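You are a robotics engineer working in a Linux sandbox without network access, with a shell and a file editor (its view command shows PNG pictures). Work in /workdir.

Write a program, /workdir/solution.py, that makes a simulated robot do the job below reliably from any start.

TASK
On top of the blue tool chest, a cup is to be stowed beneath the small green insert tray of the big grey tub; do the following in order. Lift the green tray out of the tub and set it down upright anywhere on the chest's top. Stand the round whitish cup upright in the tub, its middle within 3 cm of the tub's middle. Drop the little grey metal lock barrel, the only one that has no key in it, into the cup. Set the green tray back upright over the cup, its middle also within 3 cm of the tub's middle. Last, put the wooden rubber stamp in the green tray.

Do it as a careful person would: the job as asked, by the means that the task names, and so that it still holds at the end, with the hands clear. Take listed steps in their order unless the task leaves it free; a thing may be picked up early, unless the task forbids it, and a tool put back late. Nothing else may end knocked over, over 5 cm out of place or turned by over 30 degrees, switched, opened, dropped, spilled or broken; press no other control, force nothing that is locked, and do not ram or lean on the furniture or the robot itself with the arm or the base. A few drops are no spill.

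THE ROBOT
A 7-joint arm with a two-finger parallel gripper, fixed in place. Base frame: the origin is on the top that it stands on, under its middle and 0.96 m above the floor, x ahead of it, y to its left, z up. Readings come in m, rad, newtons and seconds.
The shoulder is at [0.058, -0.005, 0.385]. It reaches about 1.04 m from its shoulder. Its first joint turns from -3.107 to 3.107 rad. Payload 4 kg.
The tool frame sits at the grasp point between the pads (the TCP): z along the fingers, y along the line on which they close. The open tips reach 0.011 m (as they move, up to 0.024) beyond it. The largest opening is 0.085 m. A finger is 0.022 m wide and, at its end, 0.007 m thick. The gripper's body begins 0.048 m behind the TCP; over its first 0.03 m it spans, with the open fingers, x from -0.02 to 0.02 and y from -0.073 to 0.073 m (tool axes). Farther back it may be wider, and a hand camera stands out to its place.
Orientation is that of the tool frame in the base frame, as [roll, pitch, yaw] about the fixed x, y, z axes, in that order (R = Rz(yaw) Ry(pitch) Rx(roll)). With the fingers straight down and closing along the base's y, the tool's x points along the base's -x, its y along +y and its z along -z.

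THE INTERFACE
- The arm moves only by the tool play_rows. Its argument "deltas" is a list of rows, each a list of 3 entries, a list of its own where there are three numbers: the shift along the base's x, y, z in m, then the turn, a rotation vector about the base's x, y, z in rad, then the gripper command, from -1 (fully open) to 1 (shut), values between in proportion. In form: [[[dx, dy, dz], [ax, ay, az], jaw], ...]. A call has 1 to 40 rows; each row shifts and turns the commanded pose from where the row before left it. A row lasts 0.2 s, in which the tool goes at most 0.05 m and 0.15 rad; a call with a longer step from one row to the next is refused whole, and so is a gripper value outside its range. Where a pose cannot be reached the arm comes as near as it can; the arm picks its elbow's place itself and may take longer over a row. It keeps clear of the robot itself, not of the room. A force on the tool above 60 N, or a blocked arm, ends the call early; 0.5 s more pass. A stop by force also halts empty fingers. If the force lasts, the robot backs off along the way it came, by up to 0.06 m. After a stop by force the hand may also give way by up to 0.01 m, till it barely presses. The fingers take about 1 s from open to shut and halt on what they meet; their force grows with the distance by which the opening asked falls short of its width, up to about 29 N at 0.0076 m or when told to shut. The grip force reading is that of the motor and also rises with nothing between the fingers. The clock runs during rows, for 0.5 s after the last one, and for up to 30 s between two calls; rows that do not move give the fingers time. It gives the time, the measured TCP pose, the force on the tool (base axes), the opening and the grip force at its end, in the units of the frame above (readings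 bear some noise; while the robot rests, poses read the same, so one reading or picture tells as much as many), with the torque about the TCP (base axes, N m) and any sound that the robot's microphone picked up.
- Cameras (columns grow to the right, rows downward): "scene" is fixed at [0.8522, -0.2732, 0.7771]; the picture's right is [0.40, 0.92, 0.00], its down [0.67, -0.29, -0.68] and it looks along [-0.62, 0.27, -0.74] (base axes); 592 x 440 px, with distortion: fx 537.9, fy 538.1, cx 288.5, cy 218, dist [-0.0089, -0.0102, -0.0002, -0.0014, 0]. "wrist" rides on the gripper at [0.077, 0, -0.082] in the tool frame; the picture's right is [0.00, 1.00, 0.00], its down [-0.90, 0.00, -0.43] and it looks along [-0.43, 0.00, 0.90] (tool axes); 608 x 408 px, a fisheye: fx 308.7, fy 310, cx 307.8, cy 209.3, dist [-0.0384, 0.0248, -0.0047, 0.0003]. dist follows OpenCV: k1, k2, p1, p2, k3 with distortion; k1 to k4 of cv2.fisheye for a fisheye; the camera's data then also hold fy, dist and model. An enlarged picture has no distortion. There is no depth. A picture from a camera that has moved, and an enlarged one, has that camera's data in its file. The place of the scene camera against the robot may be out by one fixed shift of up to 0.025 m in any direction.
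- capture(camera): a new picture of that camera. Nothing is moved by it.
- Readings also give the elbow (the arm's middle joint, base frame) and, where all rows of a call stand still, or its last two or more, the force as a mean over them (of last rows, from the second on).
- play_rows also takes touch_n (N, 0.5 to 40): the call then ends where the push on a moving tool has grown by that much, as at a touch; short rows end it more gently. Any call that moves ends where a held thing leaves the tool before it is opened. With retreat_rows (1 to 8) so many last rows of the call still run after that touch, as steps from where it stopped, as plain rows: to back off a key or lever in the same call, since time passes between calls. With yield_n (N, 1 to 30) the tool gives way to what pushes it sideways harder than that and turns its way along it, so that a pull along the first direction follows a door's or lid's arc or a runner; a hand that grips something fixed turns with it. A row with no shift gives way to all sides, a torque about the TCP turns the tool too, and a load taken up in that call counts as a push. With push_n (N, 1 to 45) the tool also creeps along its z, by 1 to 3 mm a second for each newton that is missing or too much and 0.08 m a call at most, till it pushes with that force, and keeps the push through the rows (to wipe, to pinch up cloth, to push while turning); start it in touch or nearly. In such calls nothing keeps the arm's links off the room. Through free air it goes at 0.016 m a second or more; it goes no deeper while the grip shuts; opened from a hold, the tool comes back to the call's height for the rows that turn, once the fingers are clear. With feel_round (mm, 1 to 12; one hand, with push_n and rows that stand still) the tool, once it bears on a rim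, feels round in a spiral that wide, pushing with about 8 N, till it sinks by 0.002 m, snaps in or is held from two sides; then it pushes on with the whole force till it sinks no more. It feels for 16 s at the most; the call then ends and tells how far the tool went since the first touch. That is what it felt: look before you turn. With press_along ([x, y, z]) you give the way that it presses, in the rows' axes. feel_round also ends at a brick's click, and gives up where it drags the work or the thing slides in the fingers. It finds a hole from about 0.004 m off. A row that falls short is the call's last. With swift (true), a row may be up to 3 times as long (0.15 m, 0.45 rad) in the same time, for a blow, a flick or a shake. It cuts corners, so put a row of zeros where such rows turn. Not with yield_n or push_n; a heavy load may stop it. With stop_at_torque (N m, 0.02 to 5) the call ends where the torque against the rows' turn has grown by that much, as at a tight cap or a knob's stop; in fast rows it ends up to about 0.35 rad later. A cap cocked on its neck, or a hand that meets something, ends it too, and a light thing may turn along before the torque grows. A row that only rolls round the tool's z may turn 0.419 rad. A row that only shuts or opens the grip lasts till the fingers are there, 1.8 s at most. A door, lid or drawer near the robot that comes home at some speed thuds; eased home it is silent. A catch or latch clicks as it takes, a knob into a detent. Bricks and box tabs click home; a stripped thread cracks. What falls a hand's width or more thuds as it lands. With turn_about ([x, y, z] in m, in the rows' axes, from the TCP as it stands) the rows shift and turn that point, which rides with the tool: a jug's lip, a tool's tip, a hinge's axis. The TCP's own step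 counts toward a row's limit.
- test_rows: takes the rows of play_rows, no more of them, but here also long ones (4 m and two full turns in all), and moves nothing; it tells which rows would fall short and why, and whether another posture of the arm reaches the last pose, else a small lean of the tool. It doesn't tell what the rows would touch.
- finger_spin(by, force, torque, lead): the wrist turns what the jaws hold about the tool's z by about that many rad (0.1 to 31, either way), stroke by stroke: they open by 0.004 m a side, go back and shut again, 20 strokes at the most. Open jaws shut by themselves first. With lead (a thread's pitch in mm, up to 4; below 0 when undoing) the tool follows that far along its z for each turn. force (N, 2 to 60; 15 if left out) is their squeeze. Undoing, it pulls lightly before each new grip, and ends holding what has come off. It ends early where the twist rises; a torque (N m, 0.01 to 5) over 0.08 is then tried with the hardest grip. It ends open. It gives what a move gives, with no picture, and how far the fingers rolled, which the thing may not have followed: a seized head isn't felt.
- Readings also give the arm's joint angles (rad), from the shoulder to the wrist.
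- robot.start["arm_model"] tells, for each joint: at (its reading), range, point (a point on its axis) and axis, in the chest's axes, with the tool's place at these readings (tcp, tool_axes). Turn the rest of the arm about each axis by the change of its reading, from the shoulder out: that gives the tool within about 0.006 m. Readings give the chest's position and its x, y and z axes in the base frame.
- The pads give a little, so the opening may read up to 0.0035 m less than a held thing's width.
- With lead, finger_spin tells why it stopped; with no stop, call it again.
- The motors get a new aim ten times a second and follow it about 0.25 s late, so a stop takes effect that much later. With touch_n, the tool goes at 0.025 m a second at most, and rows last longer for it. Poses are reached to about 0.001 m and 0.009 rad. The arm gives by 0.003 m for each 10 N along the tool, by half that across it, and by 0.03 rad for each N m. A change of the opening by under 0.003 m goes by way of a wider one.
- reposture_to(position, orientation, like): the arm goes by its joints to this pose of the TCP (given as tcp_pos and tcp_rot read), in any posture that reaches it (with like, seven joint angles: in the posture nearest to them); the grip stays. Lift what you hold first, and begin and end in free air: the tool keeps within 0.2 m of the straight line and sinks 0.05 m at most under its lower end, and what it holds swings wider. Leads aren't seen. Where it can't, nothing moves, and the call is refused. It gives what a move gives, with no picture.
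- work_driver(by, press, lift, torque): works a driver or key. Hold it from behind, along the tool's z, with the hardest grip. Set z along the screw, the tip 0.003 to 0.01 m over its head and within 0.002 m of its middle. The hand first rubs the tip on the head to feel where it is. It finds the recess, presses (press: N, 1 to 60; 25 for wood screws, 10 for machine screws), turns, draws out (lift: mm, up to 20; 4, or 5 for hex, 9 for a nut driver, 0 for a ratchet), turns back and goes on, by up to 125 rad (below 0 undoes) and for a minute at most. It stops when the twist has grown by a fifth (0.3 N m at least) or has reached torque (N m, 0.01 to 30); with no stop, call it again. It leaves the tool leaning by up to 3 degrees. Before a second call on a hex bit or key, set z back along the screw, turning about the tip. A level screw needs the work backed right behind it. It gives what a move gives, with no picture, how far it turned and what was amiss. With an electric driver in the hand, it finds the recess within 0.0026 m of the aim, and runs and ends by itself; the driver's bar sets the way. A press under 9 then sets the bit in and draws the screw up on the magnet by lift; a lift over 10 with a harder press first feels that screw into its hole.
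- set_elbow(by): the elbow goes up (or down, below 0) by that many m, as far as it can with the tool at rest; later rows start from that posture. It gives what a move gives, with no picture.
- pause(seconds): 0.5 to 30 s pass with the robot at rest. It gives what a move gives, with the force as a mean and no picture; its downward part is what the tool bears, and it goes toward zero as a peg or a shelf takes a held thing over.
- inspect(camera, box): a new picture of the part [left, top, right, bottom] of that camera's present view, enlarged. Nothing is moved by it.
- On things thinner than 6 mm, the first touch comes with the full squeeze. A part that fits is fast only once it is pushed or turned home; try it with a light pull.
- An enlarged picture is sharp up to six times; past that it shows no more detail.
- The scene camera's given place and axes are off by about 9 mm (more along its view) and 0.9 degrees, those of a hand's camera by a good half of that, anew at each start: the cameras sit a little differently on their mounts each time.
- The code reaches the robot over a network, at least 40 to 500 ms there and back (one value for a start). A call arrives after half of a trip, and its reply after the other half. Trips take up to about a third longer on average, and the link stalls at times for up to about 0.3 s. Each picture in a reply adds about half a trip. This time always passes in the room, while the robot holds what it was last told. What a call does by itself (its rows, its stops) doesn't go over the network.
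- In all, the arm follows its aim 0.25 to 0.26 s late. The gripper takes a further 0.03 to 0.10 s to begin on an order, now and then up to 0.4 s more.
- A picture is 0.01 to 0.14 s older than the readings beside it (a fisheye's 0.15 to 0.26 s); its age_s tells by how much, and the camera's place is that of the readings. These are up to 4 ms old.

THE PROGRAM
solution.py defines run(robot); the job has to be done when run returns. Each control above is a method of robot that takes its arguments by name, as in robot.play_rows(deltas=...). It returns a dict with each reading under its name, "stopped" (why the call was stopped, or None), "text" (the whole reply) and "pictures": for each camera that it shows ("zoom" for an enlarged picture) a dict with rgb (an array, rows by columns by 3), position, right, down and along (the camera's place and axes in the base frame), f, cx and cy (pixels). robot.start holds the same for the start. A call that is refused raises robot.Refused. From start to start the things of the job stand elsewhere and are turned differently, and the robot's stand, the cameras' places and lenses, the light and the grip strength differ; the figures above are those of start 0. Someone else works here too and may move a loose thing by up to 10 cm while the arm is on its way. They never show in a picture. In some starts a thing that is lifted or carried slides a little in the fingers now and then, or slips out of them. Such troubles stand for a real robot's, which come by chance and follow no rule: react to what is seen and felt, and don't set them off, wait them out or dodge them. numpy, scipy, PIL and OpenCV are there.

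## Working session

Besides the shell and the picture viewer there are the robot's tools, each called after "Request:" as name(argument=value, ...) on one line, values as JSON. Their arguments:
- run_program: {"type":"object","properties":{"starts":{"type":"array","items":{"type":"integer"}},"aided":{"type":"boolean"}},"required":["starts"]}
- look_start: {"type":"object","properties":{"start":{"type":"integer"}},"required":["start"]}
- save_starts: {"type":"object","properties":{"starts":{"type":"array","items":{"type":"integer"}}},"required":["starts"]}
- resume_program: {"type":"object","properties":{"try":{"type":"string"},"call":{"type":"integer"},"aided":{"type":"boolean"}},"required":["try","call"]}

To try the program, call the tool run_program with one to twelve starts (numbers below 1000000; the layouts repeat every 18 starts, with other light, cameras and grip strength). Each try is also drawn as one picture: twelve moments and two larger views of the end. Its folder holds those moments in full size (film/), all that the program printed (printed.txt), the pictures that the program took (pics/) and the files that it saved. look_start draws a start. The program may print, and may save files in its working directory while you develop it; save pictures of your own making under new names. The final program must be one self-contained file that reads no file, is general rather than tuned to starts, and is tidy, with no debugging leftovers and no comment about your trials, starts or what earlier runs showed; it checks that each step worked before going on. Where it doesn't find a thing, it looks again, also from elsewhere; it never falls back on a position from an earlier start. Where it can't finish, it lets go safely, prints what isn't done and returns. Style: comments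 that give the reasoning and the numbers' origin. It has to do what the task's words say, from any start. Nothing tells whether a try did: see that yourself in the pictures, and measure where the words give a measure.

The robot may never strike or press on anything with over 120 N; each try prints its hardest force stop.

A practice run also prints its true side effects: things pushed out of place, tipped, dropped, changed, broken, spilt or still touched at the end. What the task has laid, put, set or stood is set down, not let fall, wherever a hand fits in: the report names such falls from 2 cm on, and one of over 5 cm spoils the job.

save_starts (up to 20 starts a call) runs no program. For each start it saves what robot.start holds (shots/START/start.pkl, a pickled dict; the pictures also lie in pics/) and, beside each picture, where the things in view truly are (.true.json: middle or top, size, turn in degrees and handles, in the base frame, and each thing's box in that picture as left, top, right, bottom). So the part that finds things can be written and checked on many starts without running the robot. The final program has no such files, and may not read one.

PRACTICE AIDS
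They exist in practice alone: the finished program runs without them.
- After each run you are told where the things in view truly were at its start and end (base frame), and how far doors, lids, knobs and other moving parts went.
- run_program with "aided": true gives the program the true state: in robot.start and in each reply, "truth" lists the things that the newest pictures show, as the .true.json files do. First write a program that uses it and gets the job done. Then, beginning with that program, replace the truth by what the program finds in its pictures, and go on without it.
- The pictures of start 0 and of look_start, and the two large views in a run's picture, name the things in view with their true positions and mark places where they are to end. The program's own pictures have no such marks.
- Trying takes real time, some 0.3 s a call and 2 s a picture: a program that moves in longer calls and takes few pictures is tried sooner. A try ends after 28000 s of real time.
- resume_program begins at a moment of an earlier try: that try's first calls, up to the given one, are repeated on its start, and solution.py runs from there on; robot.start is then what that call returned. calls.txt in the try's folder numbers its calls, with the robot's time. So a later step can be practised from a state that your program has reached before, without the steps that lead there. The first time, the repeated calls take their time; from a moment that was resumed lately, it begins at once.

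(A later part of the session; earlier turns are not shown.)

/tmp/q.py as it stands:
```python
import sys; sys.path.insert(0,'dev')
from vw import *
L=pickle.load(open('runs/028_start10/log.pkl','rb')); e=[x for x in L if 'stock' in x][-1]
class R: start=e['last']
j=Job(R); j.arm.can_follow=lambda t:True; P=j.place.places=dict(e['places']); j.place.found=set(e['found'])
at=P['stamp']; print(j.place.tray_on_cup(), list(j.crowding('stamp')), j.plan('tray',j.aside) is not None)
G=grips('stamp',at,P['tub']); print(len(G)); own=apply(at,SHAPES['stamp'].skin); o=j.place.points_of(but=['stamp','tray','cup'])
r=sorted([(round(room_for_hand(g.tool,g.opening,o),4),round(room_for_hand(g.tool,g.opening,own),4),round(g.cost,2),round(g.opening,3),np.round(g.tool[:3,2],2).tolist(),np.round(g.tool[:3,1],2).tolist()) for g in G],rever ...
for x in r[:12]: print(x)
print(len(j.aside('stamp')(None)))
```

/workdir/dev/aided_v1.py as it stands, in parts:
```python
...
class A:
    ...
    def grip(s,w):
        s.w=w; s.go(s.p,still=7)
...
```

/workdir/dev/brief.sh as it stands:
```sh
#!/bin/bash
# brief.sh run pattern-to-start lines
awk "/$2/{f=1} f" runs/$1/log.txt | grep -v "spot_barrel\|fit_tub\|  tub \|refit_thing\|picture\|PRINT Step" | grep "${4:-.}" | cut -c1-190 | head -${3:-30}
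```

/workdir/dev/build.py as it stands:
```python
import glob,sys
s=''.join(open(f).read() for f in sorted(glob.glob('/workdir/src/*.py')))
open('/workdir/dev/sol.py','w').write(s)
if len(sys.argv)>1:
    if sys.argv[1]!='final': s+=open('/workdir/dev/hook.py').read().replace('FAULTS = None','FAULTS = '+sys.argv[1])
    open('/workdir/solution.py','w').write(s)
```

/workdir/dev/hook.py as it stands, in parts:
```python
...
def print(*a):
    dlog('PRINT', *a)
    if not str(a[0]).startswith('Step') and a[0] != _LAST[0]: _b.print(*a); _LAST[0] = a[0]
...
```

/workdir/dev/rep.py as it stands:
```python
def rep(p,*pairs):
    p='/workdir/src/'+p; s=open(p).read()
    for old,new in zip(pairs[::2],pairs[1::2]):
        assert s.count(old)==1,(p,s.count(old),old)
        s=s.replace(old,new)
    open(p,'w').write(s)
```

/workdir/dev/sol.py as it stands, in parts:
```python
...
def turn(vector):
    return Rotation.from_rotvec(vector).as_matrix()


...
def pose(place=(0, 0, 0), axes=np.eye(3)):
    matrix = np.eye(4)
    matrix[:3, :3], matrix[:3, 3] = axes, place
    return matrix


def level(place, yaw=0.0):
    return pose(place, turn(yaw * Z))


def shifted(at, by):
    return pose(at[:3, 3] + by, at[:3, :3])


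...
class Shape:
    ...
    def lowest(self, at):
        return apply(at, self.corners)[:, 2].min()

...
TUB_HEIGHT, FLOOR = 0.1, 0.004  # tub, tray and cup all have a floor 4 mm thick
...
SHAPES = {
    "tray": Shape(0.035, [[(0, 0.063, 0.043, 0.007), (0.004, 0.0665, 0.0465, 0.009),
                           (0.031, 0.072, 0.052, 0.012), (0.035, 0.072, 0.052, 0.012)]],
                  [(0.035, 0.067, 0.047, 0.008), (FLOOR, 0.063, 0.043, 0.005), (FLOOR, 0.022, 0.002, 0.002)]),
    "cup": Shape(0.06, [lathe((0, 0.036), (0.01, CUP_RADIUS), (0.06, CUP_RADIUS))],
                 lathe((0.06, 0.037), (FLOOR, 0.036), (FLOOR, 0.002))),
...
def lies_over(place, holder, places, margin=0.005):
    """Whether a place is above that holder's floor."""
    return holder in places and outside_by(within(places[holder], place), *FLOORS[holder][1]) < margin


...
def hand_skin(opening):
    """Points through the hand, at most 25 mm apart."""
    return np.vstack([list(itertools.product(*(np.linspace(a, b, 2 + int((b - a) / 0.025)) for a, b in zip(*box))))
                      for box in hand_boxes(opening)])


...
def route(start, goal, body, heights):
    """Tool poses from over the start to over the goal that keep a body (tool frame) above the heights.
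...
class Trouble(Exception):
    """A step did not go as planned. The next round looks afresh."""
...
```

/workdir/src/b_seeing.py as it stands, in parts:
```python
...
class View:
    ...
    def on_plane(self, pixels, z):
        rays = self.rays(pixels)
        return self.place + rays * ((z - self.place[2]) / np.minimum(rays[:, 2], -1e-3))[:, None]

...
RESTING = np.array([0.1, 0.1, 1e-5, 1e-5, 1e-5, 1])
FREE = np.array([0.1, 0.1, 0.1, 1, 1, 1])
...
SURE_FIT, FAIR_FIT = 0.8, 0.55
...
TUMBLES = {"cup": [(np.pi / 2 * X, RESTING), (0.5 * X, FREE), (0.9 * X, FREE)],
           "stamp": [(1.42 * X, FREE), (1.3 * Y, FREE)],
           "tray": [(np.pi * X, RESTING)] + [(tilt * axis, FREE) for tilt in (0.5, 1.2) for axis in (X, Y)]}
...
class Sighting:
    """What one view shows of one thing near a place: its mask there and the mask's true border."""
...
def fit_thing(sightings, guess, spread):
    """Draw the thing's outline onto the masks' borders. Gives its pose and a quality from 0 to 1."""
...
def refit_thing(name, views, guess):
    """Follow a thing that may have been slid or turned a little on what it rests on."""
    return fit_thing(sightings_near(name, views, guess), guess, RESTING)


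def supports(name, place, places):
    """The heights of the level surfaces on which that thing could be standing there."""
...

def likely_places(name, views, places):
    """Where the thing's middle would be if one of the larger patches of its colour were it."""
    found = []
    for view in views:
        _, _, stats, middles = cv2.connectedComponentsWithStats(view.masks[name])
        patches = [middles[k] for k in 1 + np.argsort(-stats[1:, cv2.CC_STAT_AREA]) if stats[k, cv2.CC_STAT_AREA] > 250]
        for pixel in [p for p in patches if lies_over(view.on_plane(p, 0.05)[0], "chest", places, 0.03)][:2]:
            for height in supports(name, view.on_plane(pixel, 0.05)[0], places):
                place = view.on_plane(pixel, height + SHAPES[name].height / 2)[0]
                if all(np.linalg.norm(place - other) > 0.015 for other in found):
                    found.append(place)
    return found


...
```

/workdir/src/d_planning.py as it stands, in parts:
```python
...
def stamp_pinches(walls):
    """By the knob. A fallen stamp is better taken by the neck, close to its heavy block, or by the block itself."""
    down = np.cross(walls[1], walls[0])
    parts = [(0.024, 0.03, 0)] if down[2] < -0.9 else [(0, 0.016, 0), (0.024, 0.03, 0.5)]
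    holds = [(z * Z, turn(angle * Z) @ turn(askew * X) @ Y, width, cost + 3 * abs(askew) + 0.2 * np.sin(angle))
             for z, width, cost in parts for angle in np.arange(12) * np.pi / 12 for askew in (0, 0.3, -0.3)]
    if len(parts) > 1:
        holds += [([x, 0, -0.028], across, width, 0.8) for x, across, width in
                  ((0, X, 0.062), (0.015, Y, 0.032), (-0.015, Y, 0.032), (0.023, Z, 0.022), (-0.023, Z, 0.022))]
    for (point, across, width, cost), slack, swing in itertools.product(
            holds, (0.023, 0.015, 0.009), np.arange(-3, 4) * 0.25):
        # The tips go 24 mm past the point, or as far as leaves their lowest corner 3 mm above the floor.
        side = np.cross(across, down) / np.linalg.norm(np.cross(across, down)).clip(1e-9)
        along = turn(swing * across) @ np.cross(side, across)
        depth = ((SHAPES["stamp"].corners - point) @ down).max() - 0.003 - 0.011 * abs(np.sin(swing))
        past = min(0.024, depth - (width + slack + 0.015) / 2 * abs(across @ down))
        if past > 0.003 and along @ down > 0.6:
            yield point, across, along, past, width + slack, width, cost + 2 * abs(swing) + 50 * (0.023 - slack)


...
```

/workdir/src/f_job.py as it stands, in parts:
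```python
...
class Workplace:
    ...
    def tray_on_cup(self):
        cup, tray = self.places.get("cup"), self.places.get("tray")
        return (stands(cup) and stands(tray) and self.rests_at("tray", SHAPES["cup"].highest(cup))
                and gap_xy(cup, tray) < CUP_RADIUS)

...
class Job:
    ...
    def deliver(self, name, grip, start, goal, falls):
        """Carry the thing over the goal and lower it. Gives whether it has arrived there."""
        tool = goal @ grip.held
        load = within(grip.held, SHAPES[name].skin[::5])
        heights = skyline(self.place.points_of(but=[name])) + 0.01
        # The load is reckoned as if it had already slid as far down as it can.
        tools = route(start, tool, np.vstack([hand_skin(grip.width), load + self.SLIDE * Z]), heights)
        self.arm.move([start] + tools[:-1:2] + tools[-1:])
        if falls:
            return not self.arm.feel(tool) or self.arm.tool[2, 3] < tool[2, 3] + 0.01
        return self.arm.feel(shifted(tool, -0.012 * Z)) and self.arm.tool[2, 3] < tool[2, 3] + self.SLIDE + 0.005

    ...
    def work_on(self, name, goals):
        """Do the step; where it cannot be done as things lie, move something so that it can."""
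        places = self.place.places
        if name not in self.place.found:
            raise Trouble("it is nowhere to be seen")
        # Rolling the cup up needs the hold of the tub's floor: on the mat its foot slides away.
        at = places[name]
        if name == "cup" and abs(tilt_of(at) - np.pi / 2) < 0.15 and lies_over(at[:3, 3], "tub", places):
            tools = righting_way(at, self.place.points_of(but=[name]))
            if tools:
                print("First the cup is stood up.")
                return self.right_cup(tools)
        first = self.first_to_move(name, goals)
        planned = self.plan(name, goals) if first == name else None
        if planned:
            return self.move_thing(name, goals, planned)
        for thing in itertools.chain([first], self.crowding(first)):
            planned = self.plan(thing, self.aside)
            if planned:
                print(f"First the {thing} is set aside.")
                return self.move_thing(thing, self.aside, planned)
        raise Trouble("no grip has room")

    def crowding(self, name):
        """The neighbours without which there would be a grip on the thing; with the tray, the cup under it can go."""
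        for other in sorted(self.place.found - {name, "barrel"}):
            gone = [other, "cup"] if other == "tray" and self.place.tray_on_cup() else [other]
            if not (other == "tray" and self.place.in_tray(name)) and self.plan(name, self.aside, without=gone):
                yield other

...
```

```bash
cd /workdir && export OMP_NUM_THREADS=1 && python3 - <<'E'
import sys; sys.path.insert(0,'dev')
from rep import rep
rep('d_planning.py','''        # The tips go 24 mm past the point, or as far as leaves their lowest corner 3 mm above the floor.
        side = np.cross(across, down) / np.linalg.norm(np.cross(across, down)).clip(1e-9)
        along = turn(swing * across) @ np.cross(side, across)
        depth = ((SHAPES["stamp"].corners - point) @ down).max() - 0.003 - 0.011 * abs(np.sin(swing))
        past = min(0.024, depth - (width + slack + 0.015) / 2 * abs(across @ down))
        if past > 0.003 and along @ down > 0.6:
            yield point, across, along, past, width + slack, width, cost + 2 * abs(swing) + 50 * (0.023 - slack)
''','''        slant = across @ down
        along = turn(swing * across) @ (down - slant * across) / max(np.sqrt(abs(1 - slant ** 2)), 1e-9)
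        # The tips go 24 mm past the point, or 7 mm by a rim; their lowest corner keeps 3 mm above the floor.
        depth = ((SHAPES["stamp"].corners - point) @ down).max() - 0.003 - 0.011 * abs(np.sin(swing))
        depth -= (width + slack + 0.015) / 2 * abs(slant)
        if depth > 0.003 and along @ down > 0.6:
            for past in {min(0.024, depth), min(0.007, depth)}:
                yield (point, across, along, past, width + slack, width,
                       cost + 2 * abs(swing) + 50 * (0.023 - slack) + 40 * (0.024 - past))
''')
s=open('src/b_seeing.py').read()
a=s.index('def likely_places(')
s=s[:a]+'''def large_patches(name, views, places):
    """The two largest patches of the thing's colour over the chest in each view, as the view and a pixel."""
    for view in views:
        _, _, stats, middles = cv2.connectedComponentsWithStats(view.masks[name])
        patches = [middles[k] for k in 1 + np.argsort(-stats[1:, cv2.CC_STAT_AREA]) if stats[k, cv2.CC_STAT_AREA] > 250]
        for pixel in [p for p in patches if lies_over(view.on_plane(p, 0.05)[0], "chest", places, 0.03)][:2]:
            yield view, pixel


def likely_places(name, patches, places):
    """Where the thing's middle would be if one of the patches were it, standing on a level surface."""
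    found = []
    for view, pixel in patches:
        for height in supports(name, view.on_plane(pixel, 0.05)[0], places):
            place = view.on_plane(pixel, height + SHAPES[name].height / 2)[0]
            if all(np.linalg.norm(place - other) > 0.015 for other in found):
                found.append(place)
    return found


def meeting_point(patches):
    """Where the lines of sight to the patches come closest together, up to a stamp's height above the tub."""
    layers = [np.vstack([view.on_plane(pixel, z) for view, pixel in patches]) for z in np.arange(0.015, 0.15, 0.005)]
    tightest = min(layers, key=lambda layer: np.median(np.linalg.norm(layer - np.median(layer, axis=0), axis=1)))
    return np.median(tightest, axis=0)


def search_thing(name, views, places):
    """Find a thing anywhere on the top, standing or tumbled. Gives its pose and the fit's quality."""
    shape, yaws, patches = SHAPES[name], np.arange(8) * np.pi / 4, list(large_patches(name, views, places))
    if not patches:
        return None, 0.0
    *spots, perch = [(place, [Sighting(view, name, place, shape.radius + 0.03) for view in views])
                     for place in likely_places(name, patches, places) + [meeting_point(patches)]]
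    best = max((fit_thing(sightings, level(place, yaw), RESTING)
                for place, sightings in spots for yaw in yaws[:1 if name == "cup" else 4]), key=lambda fit: fit[1])
    if best[1] > SURE_FIT:
        return refit_thing(name, views, best[0])
    guesses = []
    for yaw, (tilt, spread) in itertools.product(yaws, TUMBLES[name]):
        axes = turn(yaw * Z) @ turn(tilt)
        guesses += [(sightings, pose(place - (shape.height / 2 + shape.lowest(pose(axes=axes))) * Z, axes), spread)
                    for place, sightings in spots[:3]]
        # Caught on a rim, it is at a height that only the views together can tell.
        guesses.append((perch[1], pose(perch[0], axes), FREE))
    for sightings, guess, spread in guesses:
        at, quality = fit_thing(sightings, guess, spread)
        # With more guesses and more freedoms to fit with, a tumbled pose must be clearly better to count.
        quality -= 0.05 if spread is RESTING else 0.1
        if quality > best[1] and -0.012 < shape.lowest(at) < TUB_HEIGHT + 0.01:
            best = shifted(at, max(0, supports(name, at[:3, 3], places)[0] - shape.lowest(at)) * Z), quality
    return best
'''
s=s.replace('''"stamp": [(1.42 * X, FREE), (1.3 * Y, FREE)],''','''"stamp": [(1.42 * X, FREE), (1.3 * Y, FREE), (0.2 * X, FREE)],''')
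open('src/b_seeing.py','w').write(s)
E
python3 dev/build.py; python3 /tmp/q.py | head -4; timeout 500 python3 dev/reg3.py stamp 028_start8:80 028_start11:71 028_start12:87 028_start17:81 028_start10:68
```

```text
True ['cup', 'tray'] True
1857
(np.float64(0.0124), np.float64(0.0115), np.float64(3.32), 0.053, [0.05, -0.68, -0.73], [-1.0, -0.07, -0.0])
(np.float64(0.01), np.float64(0.0045), np.float64(4.02), 0.039, [0.05, -0.68, -0.73], [-1.0, -0.07, -0.0])
028_start8:80 2 true -34.0 65 got q 0.61 [-2.0, 2.0, 8.0] yaw 142 tilt 81 | ['0.71 t81 a53', '0.58 t43 a58', '0.48 t23 a-11', '0.42 t59 a71'] 3s
028_start8:80 6 true -34.0 65 got q 0.80 [-2.0, 1.0, 2.0] yaw 146 tilt 67 | ['0.90 t67 a56', '0.55 t39 a60', '0.41 t79 a-89', '0.40 t75 a-144'] 11s
028_start11:71 2 true 73.0 1 got q 0.89 [1.0, 1.0, 3.0] yaw 74 tilt 1 | ['0.99 t1 a5', '0.71 t22 a76', '0.62 t83 a-109', '0.57 t67 a77'] 3s
028_start11:71 5 true 73.0 1 got q 0.87 [1.0, 0.0, 2.0] yaw -106 tilt 0 | ['0.97 t0 a36', '0.62 t24 a71', '0.47 t79 a-96', '0.42 t71 a91'] 9s
028_start12:87 2 true 177.0 108 got q 0.40 [9.0, -3.0, 26.0] yaw 145 tilt 29 | ['0.50 t29 a-0', '0.35 t30 a-46', '0.33 t49 a22', '0.30 t0 a-29'] 2s
028_start12:87 6 true 177.0 108 got q 0.38 [9.0, -6.0, 25.0] yaw 140 tilt 30 | ['0.48 t30 a14', '0.43 t63 a10', '0.38 t15 a75', '0.28 t22 a-71'] 9s
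028_start17:81 2 true -10.0 10 got q 0.43 [0.0, -5.0, -2.0] yaw 117 tilt 0 | ['0.51 t16 a-141', '0.49 t5 a53', '0.37 t22 a134', '0.36 t25 a87'] 2s
028_start17:81 6 true -10.0 10 got q 0.47 [-0.0, 1.0, 4.0] yaw -12 tilt 11 | ['0.57 t11 a-99', '0.54 t11 a148', '0.37 t35 a-104', '0.34 t97 a92'] 9s
028_start10:68 2 true -177.0 0 got q 0.88 [1.0, -2.0, 0.0] yaw -179 tilt 0 | ['0.88 t0 a127'] 0s
028_start10:68 4 true -177.0 0 got q 0.90 [1.0, -1.0, 0.0] yaw -176 tilt 0 | ['0.90 t0 a-113'] 1s
```

```bash
cd /workdir && export OMP_NUM_THREADS=1 && python3 - <<'E'
import sys; sys.path.insert(0,'dev')
from rep import rep
rep('f_job.py','''        if name not in self.place.found:
            raise Trouble("it is nowhere to be seen")
''','''        if name not in self.place.found:
            if name not in places or not self.place.tray_on_cup():
                raise Trouble("it is nowhere to be seen")
            print(f"First the tray is set aside, in case the {name} has fallen under it.")
            self.work_on("tray", self.aside)
            return places.pop(name)  # only a thing that has been seen since is looked for there again
''','''        for other in sorted(self.place.found - {name, "barrel"}):
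            gone = [other, "cup"] if other == "tray" and self.place.tray_on_cup() else [other]
''','''        covered = ["cup"] if self.place.tray_on_cup() else []
        for other in sorted(self.place.found - {name, "barrel", *covered}):
            gone = [other, *covered] if other == "tray" else [other]
''')
E
python3 dev/build.py "dict(slip=['stamp'],n=2,move=0,seed=2,lo=0.45,hi=2)"
```

```text
(no output)
```

Request:
run_program(starts=[8,10,11,12,17,18], aided=true)

```text
start 8: the program ran to its end; ended at 437 s after 157 calls; force stops 0; side effects: none; picture: runs/029_start8/film.png
truly, at the start (base frame, m): parts tray middle [0.395, 0.01, 0.022], turned 180.0 degrees; tool chest top top [0.23, -0.09, 0.0], turned 180.0 degrees; spare pot middle [0.48, -0.16, 0.03], turned 180.0 degrees; key tote top [0.395, 0.01, 0.004], turned -90.0 degrees; torn-seal barrel middle [0.267, -0.271, 0.006], turned 177.0 degrees; rubber stamp middle [0.53, -0.26, 0.039], turned -60.0 degrees
truly, at the end (base frame, m): parts tray middle [0.401, 0.013, 0.082], turned 8.0 degrees; tool chest top top [0.23, -0.09, 0.0], turned 180.0 degrees; spare pot middle [0.395, 0.008, 0.034], turned -180.0 degrees; rubber stamp middle [0.396, 0.011, 0.107], turned -90.0 degrees; key tote middle [0.395, 0.01, 0.05], turned -90.0 degrees
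truly, parts that move: top tool chest drawer slides from 0 (shut) to 375 (open) mm: 0 at the start, 0 to 0 on the way, 0 at the end; grease pump slides from 0 (shut) to 22 (open) mm: -0 at the start, -0 to -0 on the way, -0 at the end
That did not work: it is no longer where it was seen.
That did not work: it slipped from the fingers.
Done: the cup with the barrel is under the tray, and the stamp is in the tray.

start 10: the program ran to its end; ended at 383 s after 125 calls; force stops 0; side effects: none; picture: runs/029_start10/film.png
truly, at the start (base frame, m): parts tray middle [0.395, 0.01, 0.022], turned 180.0 degrees; tool chest top top [0.23, -0.09, 0.0], turned 180.0 degrees; spare pot middle [0.492, -0.159, 0.03], turned 97.0 degrees; key tote top [0.395, 0.01, 0.004], turned -90.0 degrees; torn-seal barrel middle [0.267, -0.271, 0.006], turned 177.0 degrees; rubber stamp middle [0.5, -0.26, 0.039], turned 180.0 degrees; key tote middle [0.395, 0.01, 0.05], turned -90.0 degrees
truly, at the end (base frame, m): parts tray middle [0.402, 0.021, 0.081], turned -177.0 degrees; tool chest top top [0.23, -0.09, 0.0], turned 180.0 degrees; spare pot middle [0.395, 0.013, 0.034], turned 99.0 degrees; rubber stamp middle [0.397, 0.018, 0.083], turned 90.0 degrees; key tote middle [0.395, 0.01, 0.05], turned -90.0 degrees
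truly, parts that move: top tool chest drawer slides from 0 (shut) to 375 (open) mm: 0 at the start, 0 to 0 on the way, 0 at the end; grease pump slides from 0 (shut) to 22 (open) mm: -0 at the start, -0 to -0 on the way, -0 at the end
That did not work: it slipped from the fingers.
Done: the cup with the barrel is under the tray, and the stamp is in the tray.

start 11: the program ran to its end; ended at 387 s after 126 calls; force stops 0; side effects: none; picture: runs/029_start11/film.png
truly, at the start (base frame, m): parts tray middle [0.395, 0.11, 0.022], turned 180.0 degrees; tool chest top top [0.23, 0.01, 0.0], turned 180.0 degrees; spare pot middle [0.507, -0.058, 0.03], turned 32.0 degrees; key tote top [0.395, 0.11, 0.004], turned -90.0 degrees; torn-seal barrel middle [0.267, -0.171, 0.006], turned 177.0 degrees; rubber stamp middle [0.481, -0.17, 0.039], turned 57.0 degrees
truly, at the end (base frame, m): parts tray middle [0.403, 0.106, 0.082], turned -179.0 degrees; tool chest top top [0.23, 0.01, 0.0], turned 180.0 degrees; spare pot middle [0.398, 0.109, 0.034], turned 93.0 degrees; rubber stamp middle [0.4, 0.107, 0.092], turned -180.0 degrees; key tote middle [0.395, 0.11, 0.05], turned -90.0 degrees; top tool chest drawer middle [0.23, 0.109, -0.088], slid to 0.0 (shut 0.0, open 0.375)
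truly, parts that move: top tool chest drawer slides from 0 (shut) to 375 (open) mm: 0 at the start, 0 to 0 on the way, 0 at the end; second tool chest drawer slides from 0 (shut) to 375 (open) mm: 0 at the start, 0 to 0 on the way, 0 at the end; third tool chest drawer slides from 0 (shut) to 375 (open) mm: 0 at the start, 0 to 0 on the way, 0 at the end; grease pump slides from 0 (shut) to 22 (open) mm: -0 at the start, -0 to -0 on the way, -0 at the end
That did not work: it slipped from the fingers.
Done: the cup with the barrel is under the tray, and the stamp is in the tray.

start 12: the program ran to its end; ended at 794 s after 226 calls; force stops 0; side effects: none; picture: runs/029_start12/film.png
truly, at the start (base frame, m): parts tray middle [0.395, 0.06, 0.022], turned 180.0 degrees; tool chest top top [0.23, -0.04, 0.0], turned 180.0 degrees; spare pot middle [0.52, -0.124, 0.03], turned 95.0 degrees; key tote top [0.395, 0.06, 0.004], turned -90.0 degrees; torn-seal barrel middle [0.267, -0.221, 0.006], turned 177.0 degrees; rubber stamp middle [0.428, -0.229, 0.039], turned -4.0 degrees
truly, at the end (base frame, m): parts tray middle [0.4, -0.14, 0.018], turned -180.0 degrees; tool chest top top [0.23, -0.04, 0.0], turned 180.0 degrees; spare pot middle [0.398, 0.06, 0.034], turned 133.0 degrees; key tote top [0.395, 0.06, 0.004], turned -90.0 degrees; torn-seal barrel middle [0.396, 0.056, 0.014], turned -135.0 degrees; rubber stamp middle [0.495, -0.001, 0.02], turned 67.0 degrees; key tote middle [0.395, 0.06, 0.05], turned -90.0 degrees
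truly, parts that move: top tool chest drawer slides from 0 (shut) to 375 (open) mm: 0 at the start, 0 to 0 on the way, 0 at the end; second tool chest drawer slides from 0 (shut) to 375 (open) mm: 0 at the start, 0 to 0 on the way, 0 at the end; third tool chest drawer slides from 0 (shut) to 375 (open) mm: 0 at the start, 0 to 0 on the way, 0 at the end; grease pump slides from 0 (shut) to 22 (open) mm: -0 at the start, -0 to -0 on the way, -0 at the end
That did not work: it slipped from the fingers.
That did not work: no grip has room.
First the tray is set aside.
That did not work: no grip has room.
Stopped: 10 rounds did not suffice to set the tray over the cup. Not done: set the tray over the cup; put the stamp in the tray.

start 17: the program ran to its end; ended at 628 s after 224 calls; force stops 0; side effects: none; picture: runs/029_start17/film.png
truly, at the start (base frame, m): parts tray middle [0.395, 0.06, 0.022], turned 180.0 degrees; tool chest top top [0.23, -0.04, 0.0], turned 180.0 degrees; spare pot middle [0.521, -0.116, 0.03], turned -1.0 degrees; key tote top [0.395, 0.06, 0.004], turned -90.0 degrees; torn-seal barrel middle [0.267, -0.221, 0.006], turned 177.0 degrees; rubber stamp middle [0.456, -0.231, 0.039], turned -31.0 degrees
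truly, at the end (base frame, m): parts tray middle [0.393, 0.06, 0.082], turned -180.0 degrees; tool chest top top [0.23, -0.04, 0.0], turned 180.0 degrees; spare pot middle [0.396, 0.06, 0.034], turned 102.0 degrees; rubber stamp middle [0.393, 0.063, 0.092], turned 0.0 degrees; key tote middle [0.395, 0.06, 0.05], turned -90.0 degrees; top tool chest drawer middle [0.23, 0.059, -0.088], slid to 0.0 (shut 0.0, open 0.375)
truly, parts that move: top tool chest drawer slides from 0 (shut) to 375 (open) mm: 0 at the start, 0 to 0 on the way, 0 at the end; second tool chest drawer slides from 0 (shut) to 375 (open) mm: 0 at the start, 0 to 0 on the way, 0 at the end; third tool chest drawer slides from 0 (shut) to 375 (open) mm: 0 at the start, 0 to 0 on the way, 0 at the end; grease pump slides from 0 (shut) to 22 (open) mm: -0 at the start, -0 to -0 on the way, -0 at the end
That did not work: it slipped from the fingers.
First the tray is set aside, in case the stamp has fallen under it.
First the stamp is set aside.
That did not work: it slipped from the fingers.
First the stamp is set aside.
That did not work: the fingers closed to 31 mm, not 16 mm.
Done: the cup with the barrel is under the tray, and the stamp is in the tray.

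start 18: the program ran to its end; ended at 459 s after 160 calls; force stops 0; side effects: rubber stamp was let fall 5 cm into its place; picture: runs/029_start18/film.png
truly, at the start (base frame, m): parts tray middle [0.395, 0.06, 0.022], turned 180.0 degrees; tool chest top top [0.23, -0.04, 0.0], turned 180.0 degrees; spare pot middle [0.48, -0.11, 0.03], turned 180.0 degrees; key tote top [0.395, 0.06, 0.004], turned -90.0 degrees; torn-seal barrel middle [0.267, -0.221, 0.006], turned 177.0 degrees; rubber stamp middle [0.527, -0.197, 0.039], turned -163.0 degrees; key tote middle [0.395, 0.06, 0.05], turned -90.0 degrees
truly, at the end (base frame, m): parts tray middle [0.391, 0.06, 0.082], turned 0.0 degrees; tool chest top top [0.23, -0.04, 0.0], turned 180.0 degrees; spare pot middle [0.394, 0.058, 0.034], turned -111.0 degrees; rubber stamp middle [0.389, 0.059, 0.092], turned 0.0 degrees; key tote middle [0.395, 0.059, 0.05], turned -90.0 degrees; top tool chest drawer middle [0.23, 0.059, -0.088], slid to 0.0 (shut 0.0, open 0.375)
truly, parts that move: top tool chest drawer slides from 0 (shut) to 375 (open) mm: 0 at the start, 0 to 0 on the way, 0 at the end; second tool chest drawer slides from 0 (shut) to 375 (open) mm: 0 at the start, 0 to 0 on the way, 0 at the end; third tool chest drawer slides from 0 (shut) to 375 (open) mm: 0 at the start, 0 to 0 on the way, 0 at the end; grease pump slides from 0 (shut) to 22 (open) mm: -0 at the start, -0 to -0 on the way, -0 at the end; fourth tool chest drawer slides from 0 (shut) to 375 (open) mm: 0 at the start, 0 to 0 on the way, 0 at the end
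That did not work: it is no longer where it was seen.
That did not work: it slipped from the fingers.
That did not work: no grip has room.
That did not work: it slipped from the fingers.
Done: the cup with the barrel is under the tray, and the stamp is in the tray.
```

```bash
cd /workdir && dev/brief.sh 029_start18 "INJECT" 70 "search_thing\|  stamp \|PLAN\|PRINT\|CHECK\|INJECT\|rows.* T \|rows 7\|stopped" | cut -c1-200 | tail -32; echo; tac runs/029_start12/log.txt | grep -v "spot_barrel\|fit_tub\|refit_thing\|picture\|  \[" | head -16 | tac | cut -c1-150 | head -9;  grep PLAN runs/029_start12/log.txt | tail -6 | cut -c1-100
```

```text
PRINT That did not work: no grip has room.
    search_thing stamp q 0.58
      stamp [0.51, 0.081, 0.053] yaw -70 tilt 32  ERR [0, -7, 25] true tilt 108
    search_thing stamp q 0.50
      stamp [0.51, 0.081, 0.053] yaw -70 tilt 32  ERR [0, -7, 25] true tilt 108
    search_thing stamp q 0.60
      stamp [0.508, 0.089, 0.031] yaw -93 tilt 108  ERR [-2, 1, 3] true tilt 108
PLAN stamp into_tray 1.4s grip [0.507, 0.074, 0.077] yaw -5 tilt 162 open 0.031 cost 2.53 goal [0.391, 0.059, 0.092] yaw -179 tilt 108 tool [0.377, 0.059, 0.139] yaw -90 tilt 162
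CHECK stamp moved 0.0 [0.508, 0.089, 0.031] yaw -93 tilt 108  ERR [-2, 1, 3] true tilt 108
  [126] t359.6 rows 14 T tcp [0.5083, 0.0824, 0.1024] [2.831, 0.002, -0.082] w 0.0305 F [-0.7, 0.2, 0.2]  
CHECK stamp moved 0.0 [0.508, 0.089, 0.031] yaw -93 tilt 108  ERR [-2, 1, 3] true tilt 108
  [128] t362.4 rows 9 T tcp [0.5068, 0.074, 0.0766] [2.831, 0.002, -0.082] w 0.0305 F [0.4, 0.4, 0.2]  
  [129] t364.9 rows 7 tcp [0.5068, 0.074, 0.0767] [2.836, -0.006, -0.082] w 0.022 F [0.5, -0.1, 0.1]  
INJECT slip stamp [0.4066, 0.0601, 0.1994]
PRINT That did not work: it slipped from the fingers.
    search_thing stamp q 0.71
      stamp [0.418, 0.067, 0.094] yaw -110 tilt 105  ERR [0, 0, 2] true tilt 108
    search_thing stamp q 0.82
      stamp [0.418, 0.067, 0.094] yaw -161 tilt 106  ERR [0, 0, 2] true tilt 108
PLAN stamp into_tray 0.5s grip [0.397, 0.059, 0.132] yaw 20 tilt 180 open 0.055 cost 1.50 goal [0.391, 0.059, 0.093] yaw 179 tilt 106 tool [0.369, 0.059, 0.131] yaw -0 tilt 180
CHECK stamp moved 0.0 [0.418, 0.067, 0.094] yaw -161 tilt 106  ERR [0, 0, 2] true tilt 108
  [145] t418.1 rows 9 T tcp [0.3974, 0.0593, 0.1651] [-3.133, 0.003, 0.358] w 0.0553 F [0.5, -0.7, 0.0]  
CHECK stamp moved 0.0 [0.418, 0.067, 0.094] yaw -161 tilt 106  ERR [0, 0, 2] true tilt 108
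  [147] t421.3 rows 11 T tcp [0.3982, 0.0596, 0.1318] [-3.141, 0.002, 0.358] w 0.0553 F [0.4, 1.7, 0.1]  
  [148] t424.1 rows 7 tcp [0.3983, 0.0596, 0.132] [-3.141, 0.0, 0.358] w 0.0314 F [0.1, -0.1, 0.7]  
  [150] t429.4 rows 14 T tcp [0.3687, 0.058, 0.1321] [-3.133, 0.001, -0.002] w 0.0314 F [-0.5, -1.4, 0.8] stopped in row 11: the force on the tool changed by as much as was asked; the comman
  [151] t432.3 rows 7 tcp [0.368, 0.0589, 0.1319] [-3.134, 0.001, -0.002] w 0.055 F [0.3, 0.0, -0.2]  
    search_thing stamp q 0.74
      stamp [0.39, 0.058, 0.093] yaw -119 tilt 105  ERR [1, -1, 1] true tilt 108
    search_thing stamp q 0.83
      stamp [0.389, 0.059, 0.093] yaw -172 tilt 107  ERR [0, 0, 1] true tilt 108
PRINT Done: the cup with the barrel is under the tray, and the stamp is in the tray.

PRINT That did not work: no grip has room.
    search_thing stamp q 0.51
STOCK 2 views 1.9s found ['barrel', 'cup', 'tray'] cup
      tub [0.396, 0.059, 0.05] yaw 0 tilt 0  ERR [1, -1, 0] true tilt 0
      tray [0.4, -0.143, 0.018] yaw 0 tilt 0  ERR [0, -3, 0] true tilt 0
      cup [0.399, 0.06, 0.034] yaw 54 tilt 0  ERR [1, 0, 0] true tilt 0
      stamp [0.497, -0.001, 0.022] yaw 68 tilt 89  ERR [2, 0, 2] true tilt 91
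      barrel [0.397, 0.056, 0.015] yaw 48 tilt 90  ERR [1, 0, 1] true tilt 88
    search_thing stamp q 0.84
PLAN stamp aside 0.7s None
PLAN stamp aside 0.7s None
PLAN stamp aside 0.7s None
PLAN stamp aside 0.7s None
PLAN stamp aside 0.7s None
PLAN stamp aside 0.7s None
```

```bash
cd /workdir && grep "\[14[89]\]\|\[15[0-2]\]" runs/029_start18/log.txt | cut -c1-130; for s in 029_start8 029_start10 029_start11 028_start16; do echo == $s; dev/brief.sh $s "INJECT" 70 "  stamp \|INJECT\|w 0.0[123].* F" | cut -c1-120 | awk '!/stamp \[/ || !s[substr($0,1,24)]++' | grep -v "rows [0-9]* T.*\]  $" | head -14; done
```

```text
  [148] t424.1 rows 7 tcp [0.3983, 0.0596, 0.132] [-3.141, 0.0, 0.358] w 0.0314 F [0.1, -0.1, 0.7]  
  [149] t426.6 rows 9 tcp [0.3691, 0.0587, 0.1662] [-3.133, 0.001, -0.002] w 0.0314 F [0.1, 0.2, -0.5]  
  [150] t429.4 rows 14 T tcp [0.3687, 0.058, 0.1321] [-3.133, 0.001, -0.002] w 0.0314 F [-0.5, -1.4, 0.8] stopped in row 11: the f
  [151] t432.3 rows 7 tcp [0.368, 0.0589, 0.1319] [-3.134, 0.001, -0.002] w 0.055 F [0.3, 0.0, -0.2]  
  [152] t434.1 rows 5 tcp [0.3684, 0.0588, 0.1917] [-3.134, 0.001, -0.002] w 0.055 F [0.2, 0.1, 0.1]  
== 029_start8
INJECT slip stamp [0.4243, -0.0213, 0.1962]
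      stamp [0.446, 0.026, 0.107] yaw 128 tilt 71  ERR [-1, 0, 2] true tilt 72
  [130] t366.5 rows 7 tcp [0.4631, 0.0417, 0.1299] [-3.047, 0.003, 0.832] w 0.0298 F [-1.0, 0.0, 0.7]  
  [132] t370.4 rows 5 tcp [0.4479, 0.0273, 0.172] [-3.055, 0.0, 0.567] w 0.025 F [-0.1, 0.2, -0.3]  
INJECT slip stamp [0.4479, 0.0273, 0.172]
      stamp [0.445, 0.03, 0.107] yaw 102 tilt 0  ERR [0, 0, 0] true tilt 0
      stamp [0.444, 0.03, 0.107] yaw 101 tilt 0  ERR [-1, 0, 0] true tilt 0
  [149] t411.5 rows 7 tcp [0.444, 0.0301, 0.1317] [-3.14, 0.002, -1.37] w 0.029 F [0.3, 0.7, 0.7]  
  [150] t414.0 rows 8 tcp [0.3971, 0.0113, 0.1961] [-3.14, -0.006, -1.569] w 0.029 F [0.1, 0.4, 0.3]  
  [151] t418.4 rows 22 T tcp [0.3958, 0.011, 0.1315] [3.136, 0.002, -1.571] w 0.029 F [0.5, 0.1, 0.2] stopped in row 19:
      stamp [0.394, 0.01, 0.107] yaw 90 tilt 0  ERR [-2, -1, 0] true tilt 0
== 029_start10
INJECT slip stamp [0.4315, -0.0265, 0.1968]
      stamp [0.414, 0.022, 0.086] yaw 180 tilt 89  ERR [1, 1, 3] true tilt 91
  [89] t280.5 rows 26 tcp [0.4146, 0.0222, 0.1578] [-3.136, 0.003, 1.559] w 0.0395 F [-1.2, -1.0, 0.0]  
  [94] t289.7 rows 7 tcp [0.4135, 0.0207, 0.0957] [-3.131, -0.002, 1.559] w 0.0178 F [-0.6, -0.1, 0.2]  
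  [95] t292.1 rows 8 tcp [0.409, 0.0207, 0.1619] [-3.136, -0.003, 0.961] w 0.0178 F [0.3, 0.0, -0.8]  
INJECT slip stamp [0.4089, 0.0207, 0.1616]
      stamp [0.432, 0.033, 0.086] yaw 137 tilt 88  ERR [1, 2, 3] true tilt 91
  [108] t335.9 rows 16 tcp [0.4311, 0.0324, 0.1559] [-3.136, 0.004, 0.826] w 0.0313 F [0.5, 0.1, 0.7]  
  [113] t344.9 rows 7 tcp [0.4325, 0.0335, 0.0961] [-3.14, 0.002, 0.828] w 0.0179 F [0.6, 0.5, 0.5]  
  [114] t348.2 rows 12 tcp [0.3981, 0.0156, 0.1586] [-3.14, 0.0, -0.001] w 0.0179 F [1.0, 0.0, -1.1]  
  [115] t352.5 rows 21 T tcp [0.3973, 0.0181, 0.096] [-3.14, 0.0, 0.003] w 0.0179 F [-0.2, -0.5, 0.6] stopped in row 17:
  [116] t355.1 rows 7 tcp [0.3973, 0.0181, 0.096] [-3.14, 0.0, 0.003] w 0.0316 F [-0.6, -0.2, 0.4]  
  [117] t356.7 rows 4 tcp [0.3961, 0.0183, 0.158] [-3.14, 0.0, 0.003] w 0.0316 F [0.0, 0.8, 0.5]  
      stamp [0.399, 0.019, 0.088] yaw 97 tilt 95  ERR [2, 1, 5] true tilt 91
== 029_start11
INJECT slip stamp [0.44, 0.0474, 0.1979]
      stamp [0.45, 0.026, 0.111] yaw -44 tilt 81  ERR [1, 5, 6] true tilt 55
      stamp [0.45, 0.021, 0.105] yaw -88 tilt 56  ERR [1, 0, 0] true tilt 55
  [95] t287.7 rows 7 tcp [0.4514, 0.0006, 0.1348] [3.122, -0.002, -1.506] w 0.0297 F [-0.6, 0.8, 0.0]  
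  [96] t291.3 rows 14 tcp [0.4401, 0.0555, 0.2109] [3.126, -0.003, -0.799] w 0.0297 F [-0.1, 1.0, 0.1]  
INJECT slip stamp [0.4406, 0.055, 0.2107]
      stamp [0.434, 0.113, 0.095] yaw -87 tilt 107  ERR [1, 0, 3] true tilt 108
  [114] t348.8 rows 7 tcp [0.4344, 0.091, 0.1324] [3.129, 0.0, 1.557] w 0.0314 F [0.0, -0.3, 1.7]  
  [115] t353.4 rows 19 tcp [0.3798, 0.1076, 0.1742] [3.138, -0.002, 0.004] w 0.0314 F [0.7, -1.1, -0.4]  
  [116] t356.8 rows 16 T tcp [0.378, 0.1069, 0.1326] [3.131, 0.002, 0.003] w 0.0314 F [-0.3, -0.8, 0.0] stopped in row 1
      stamp [0.402, 0.107, 0.094] yaw -158 tilt 101  ERR [2, 0, 2] true tilt 108
== 028_start16
INJECT slip stamp [0.5032, -0.1059, 0.1768]
      stamp [0.454, -0.2, 0.017] yaw -61 tilt 92  ERR [1, 2, 1] true tilt 91
  [89] t260.8 rows 10 tcp [0.4526, -0.1961, 0.1531] [3.117, 0.0, 0.501] w 0.0389 F [0.3, -1.0, -0.5]  
  [94] t273.9 rows 7 tcp [0.4519, -0.1994, 0.0284] [3.117, 0.0, 0.501] w 0.0174 F [-0.4, -1.3, 1.3]  
  [95] t277.3 rows 13 tcp [0.4243, 0.0181, 0.163] [3.119, 0.002, 0.108] w 0.0174 F [0.6, 0.0, 0.3]  
INJECT slip stamp [0.4244, 0.018, 0.163]
      stamp [0.393, 0.077, 0.087] yaw -107 tilt 91  ERR [0, 2, 4] true tilt 91
  [108] t319.4 rows 14 tcp [0.4148, 0.0462, 0.1551] [-3.131, -0.005, 1.272] w 0.0315 F [0.0, 0.0, 0.0]  
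  [113] t328.7 rows 7 tcp [0.4139, 0.049, 0.0971] [-3.138, -0.005, 1.279] w 0.0217 F [-0.1, 0.4, 0.9]  
  [114] t331.1 rows 8 tcp [0.4271, 0.0398, 0.1593] [3.141, 0.004, 1.569] w 0.0217 F [-0.1, 0.7, -0.5]  
  [115] t335.6 rows 22 T tcp [0.4276, 0.0419, 0.0969] [-3.142, 0.0, 1.576] w 0.0217 F [-0.1, 0.5, 0.7] stopped in row 18
  [116] t338.0 rows 7 tcp [0.4265, 0.0413, 0.097] [-3.142, 0.002, 1.576] w 0.0305 F [0.2, 0.1, 0.2]  
  [117] t339.8 rows 5 tcp [0.4267, 0.0394, 0.1556] [-3.142, 0.002, 1.576] w 0.0305 F [-0.8, -0.2, 0.6]  
      stamp [0.398, 0.063, 0.085] yaw -90 tilt 90  ERR [0, 1, 2] true tilt 91
```

```bash
cd /workdir && export OMP_NUM_THREADS=1 && python3 - <<'E'
import sys; sys.path.insert(0,'dev')
from rep import rep
rep('f_job.py','''        # The load is reckoned as if it had already slid as far down as it can.
        tools = route(start, tool, np.vstack([hand_skin(grip.width), load + self.SLIDE * Z]), heights)
''','''        # The load is reckoned as if it had already slid as far down as it can. It comes down from 6 cm at the
        # least, so that a thing which has fallen into its place is lifted clear of it and set down anew.
        body = np.vstack([hand_skin(grip.width), load + self.SLIDE * Z])
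        tools = route(start, shifted(tool, 0.06 * Z), body, heights)
''')
E
python3 dev/build.py "dict(slip=['tray','cup'],n=2,move=0,seed=3,lo=0.3,hi=1)"
```

```text
(no output)
```

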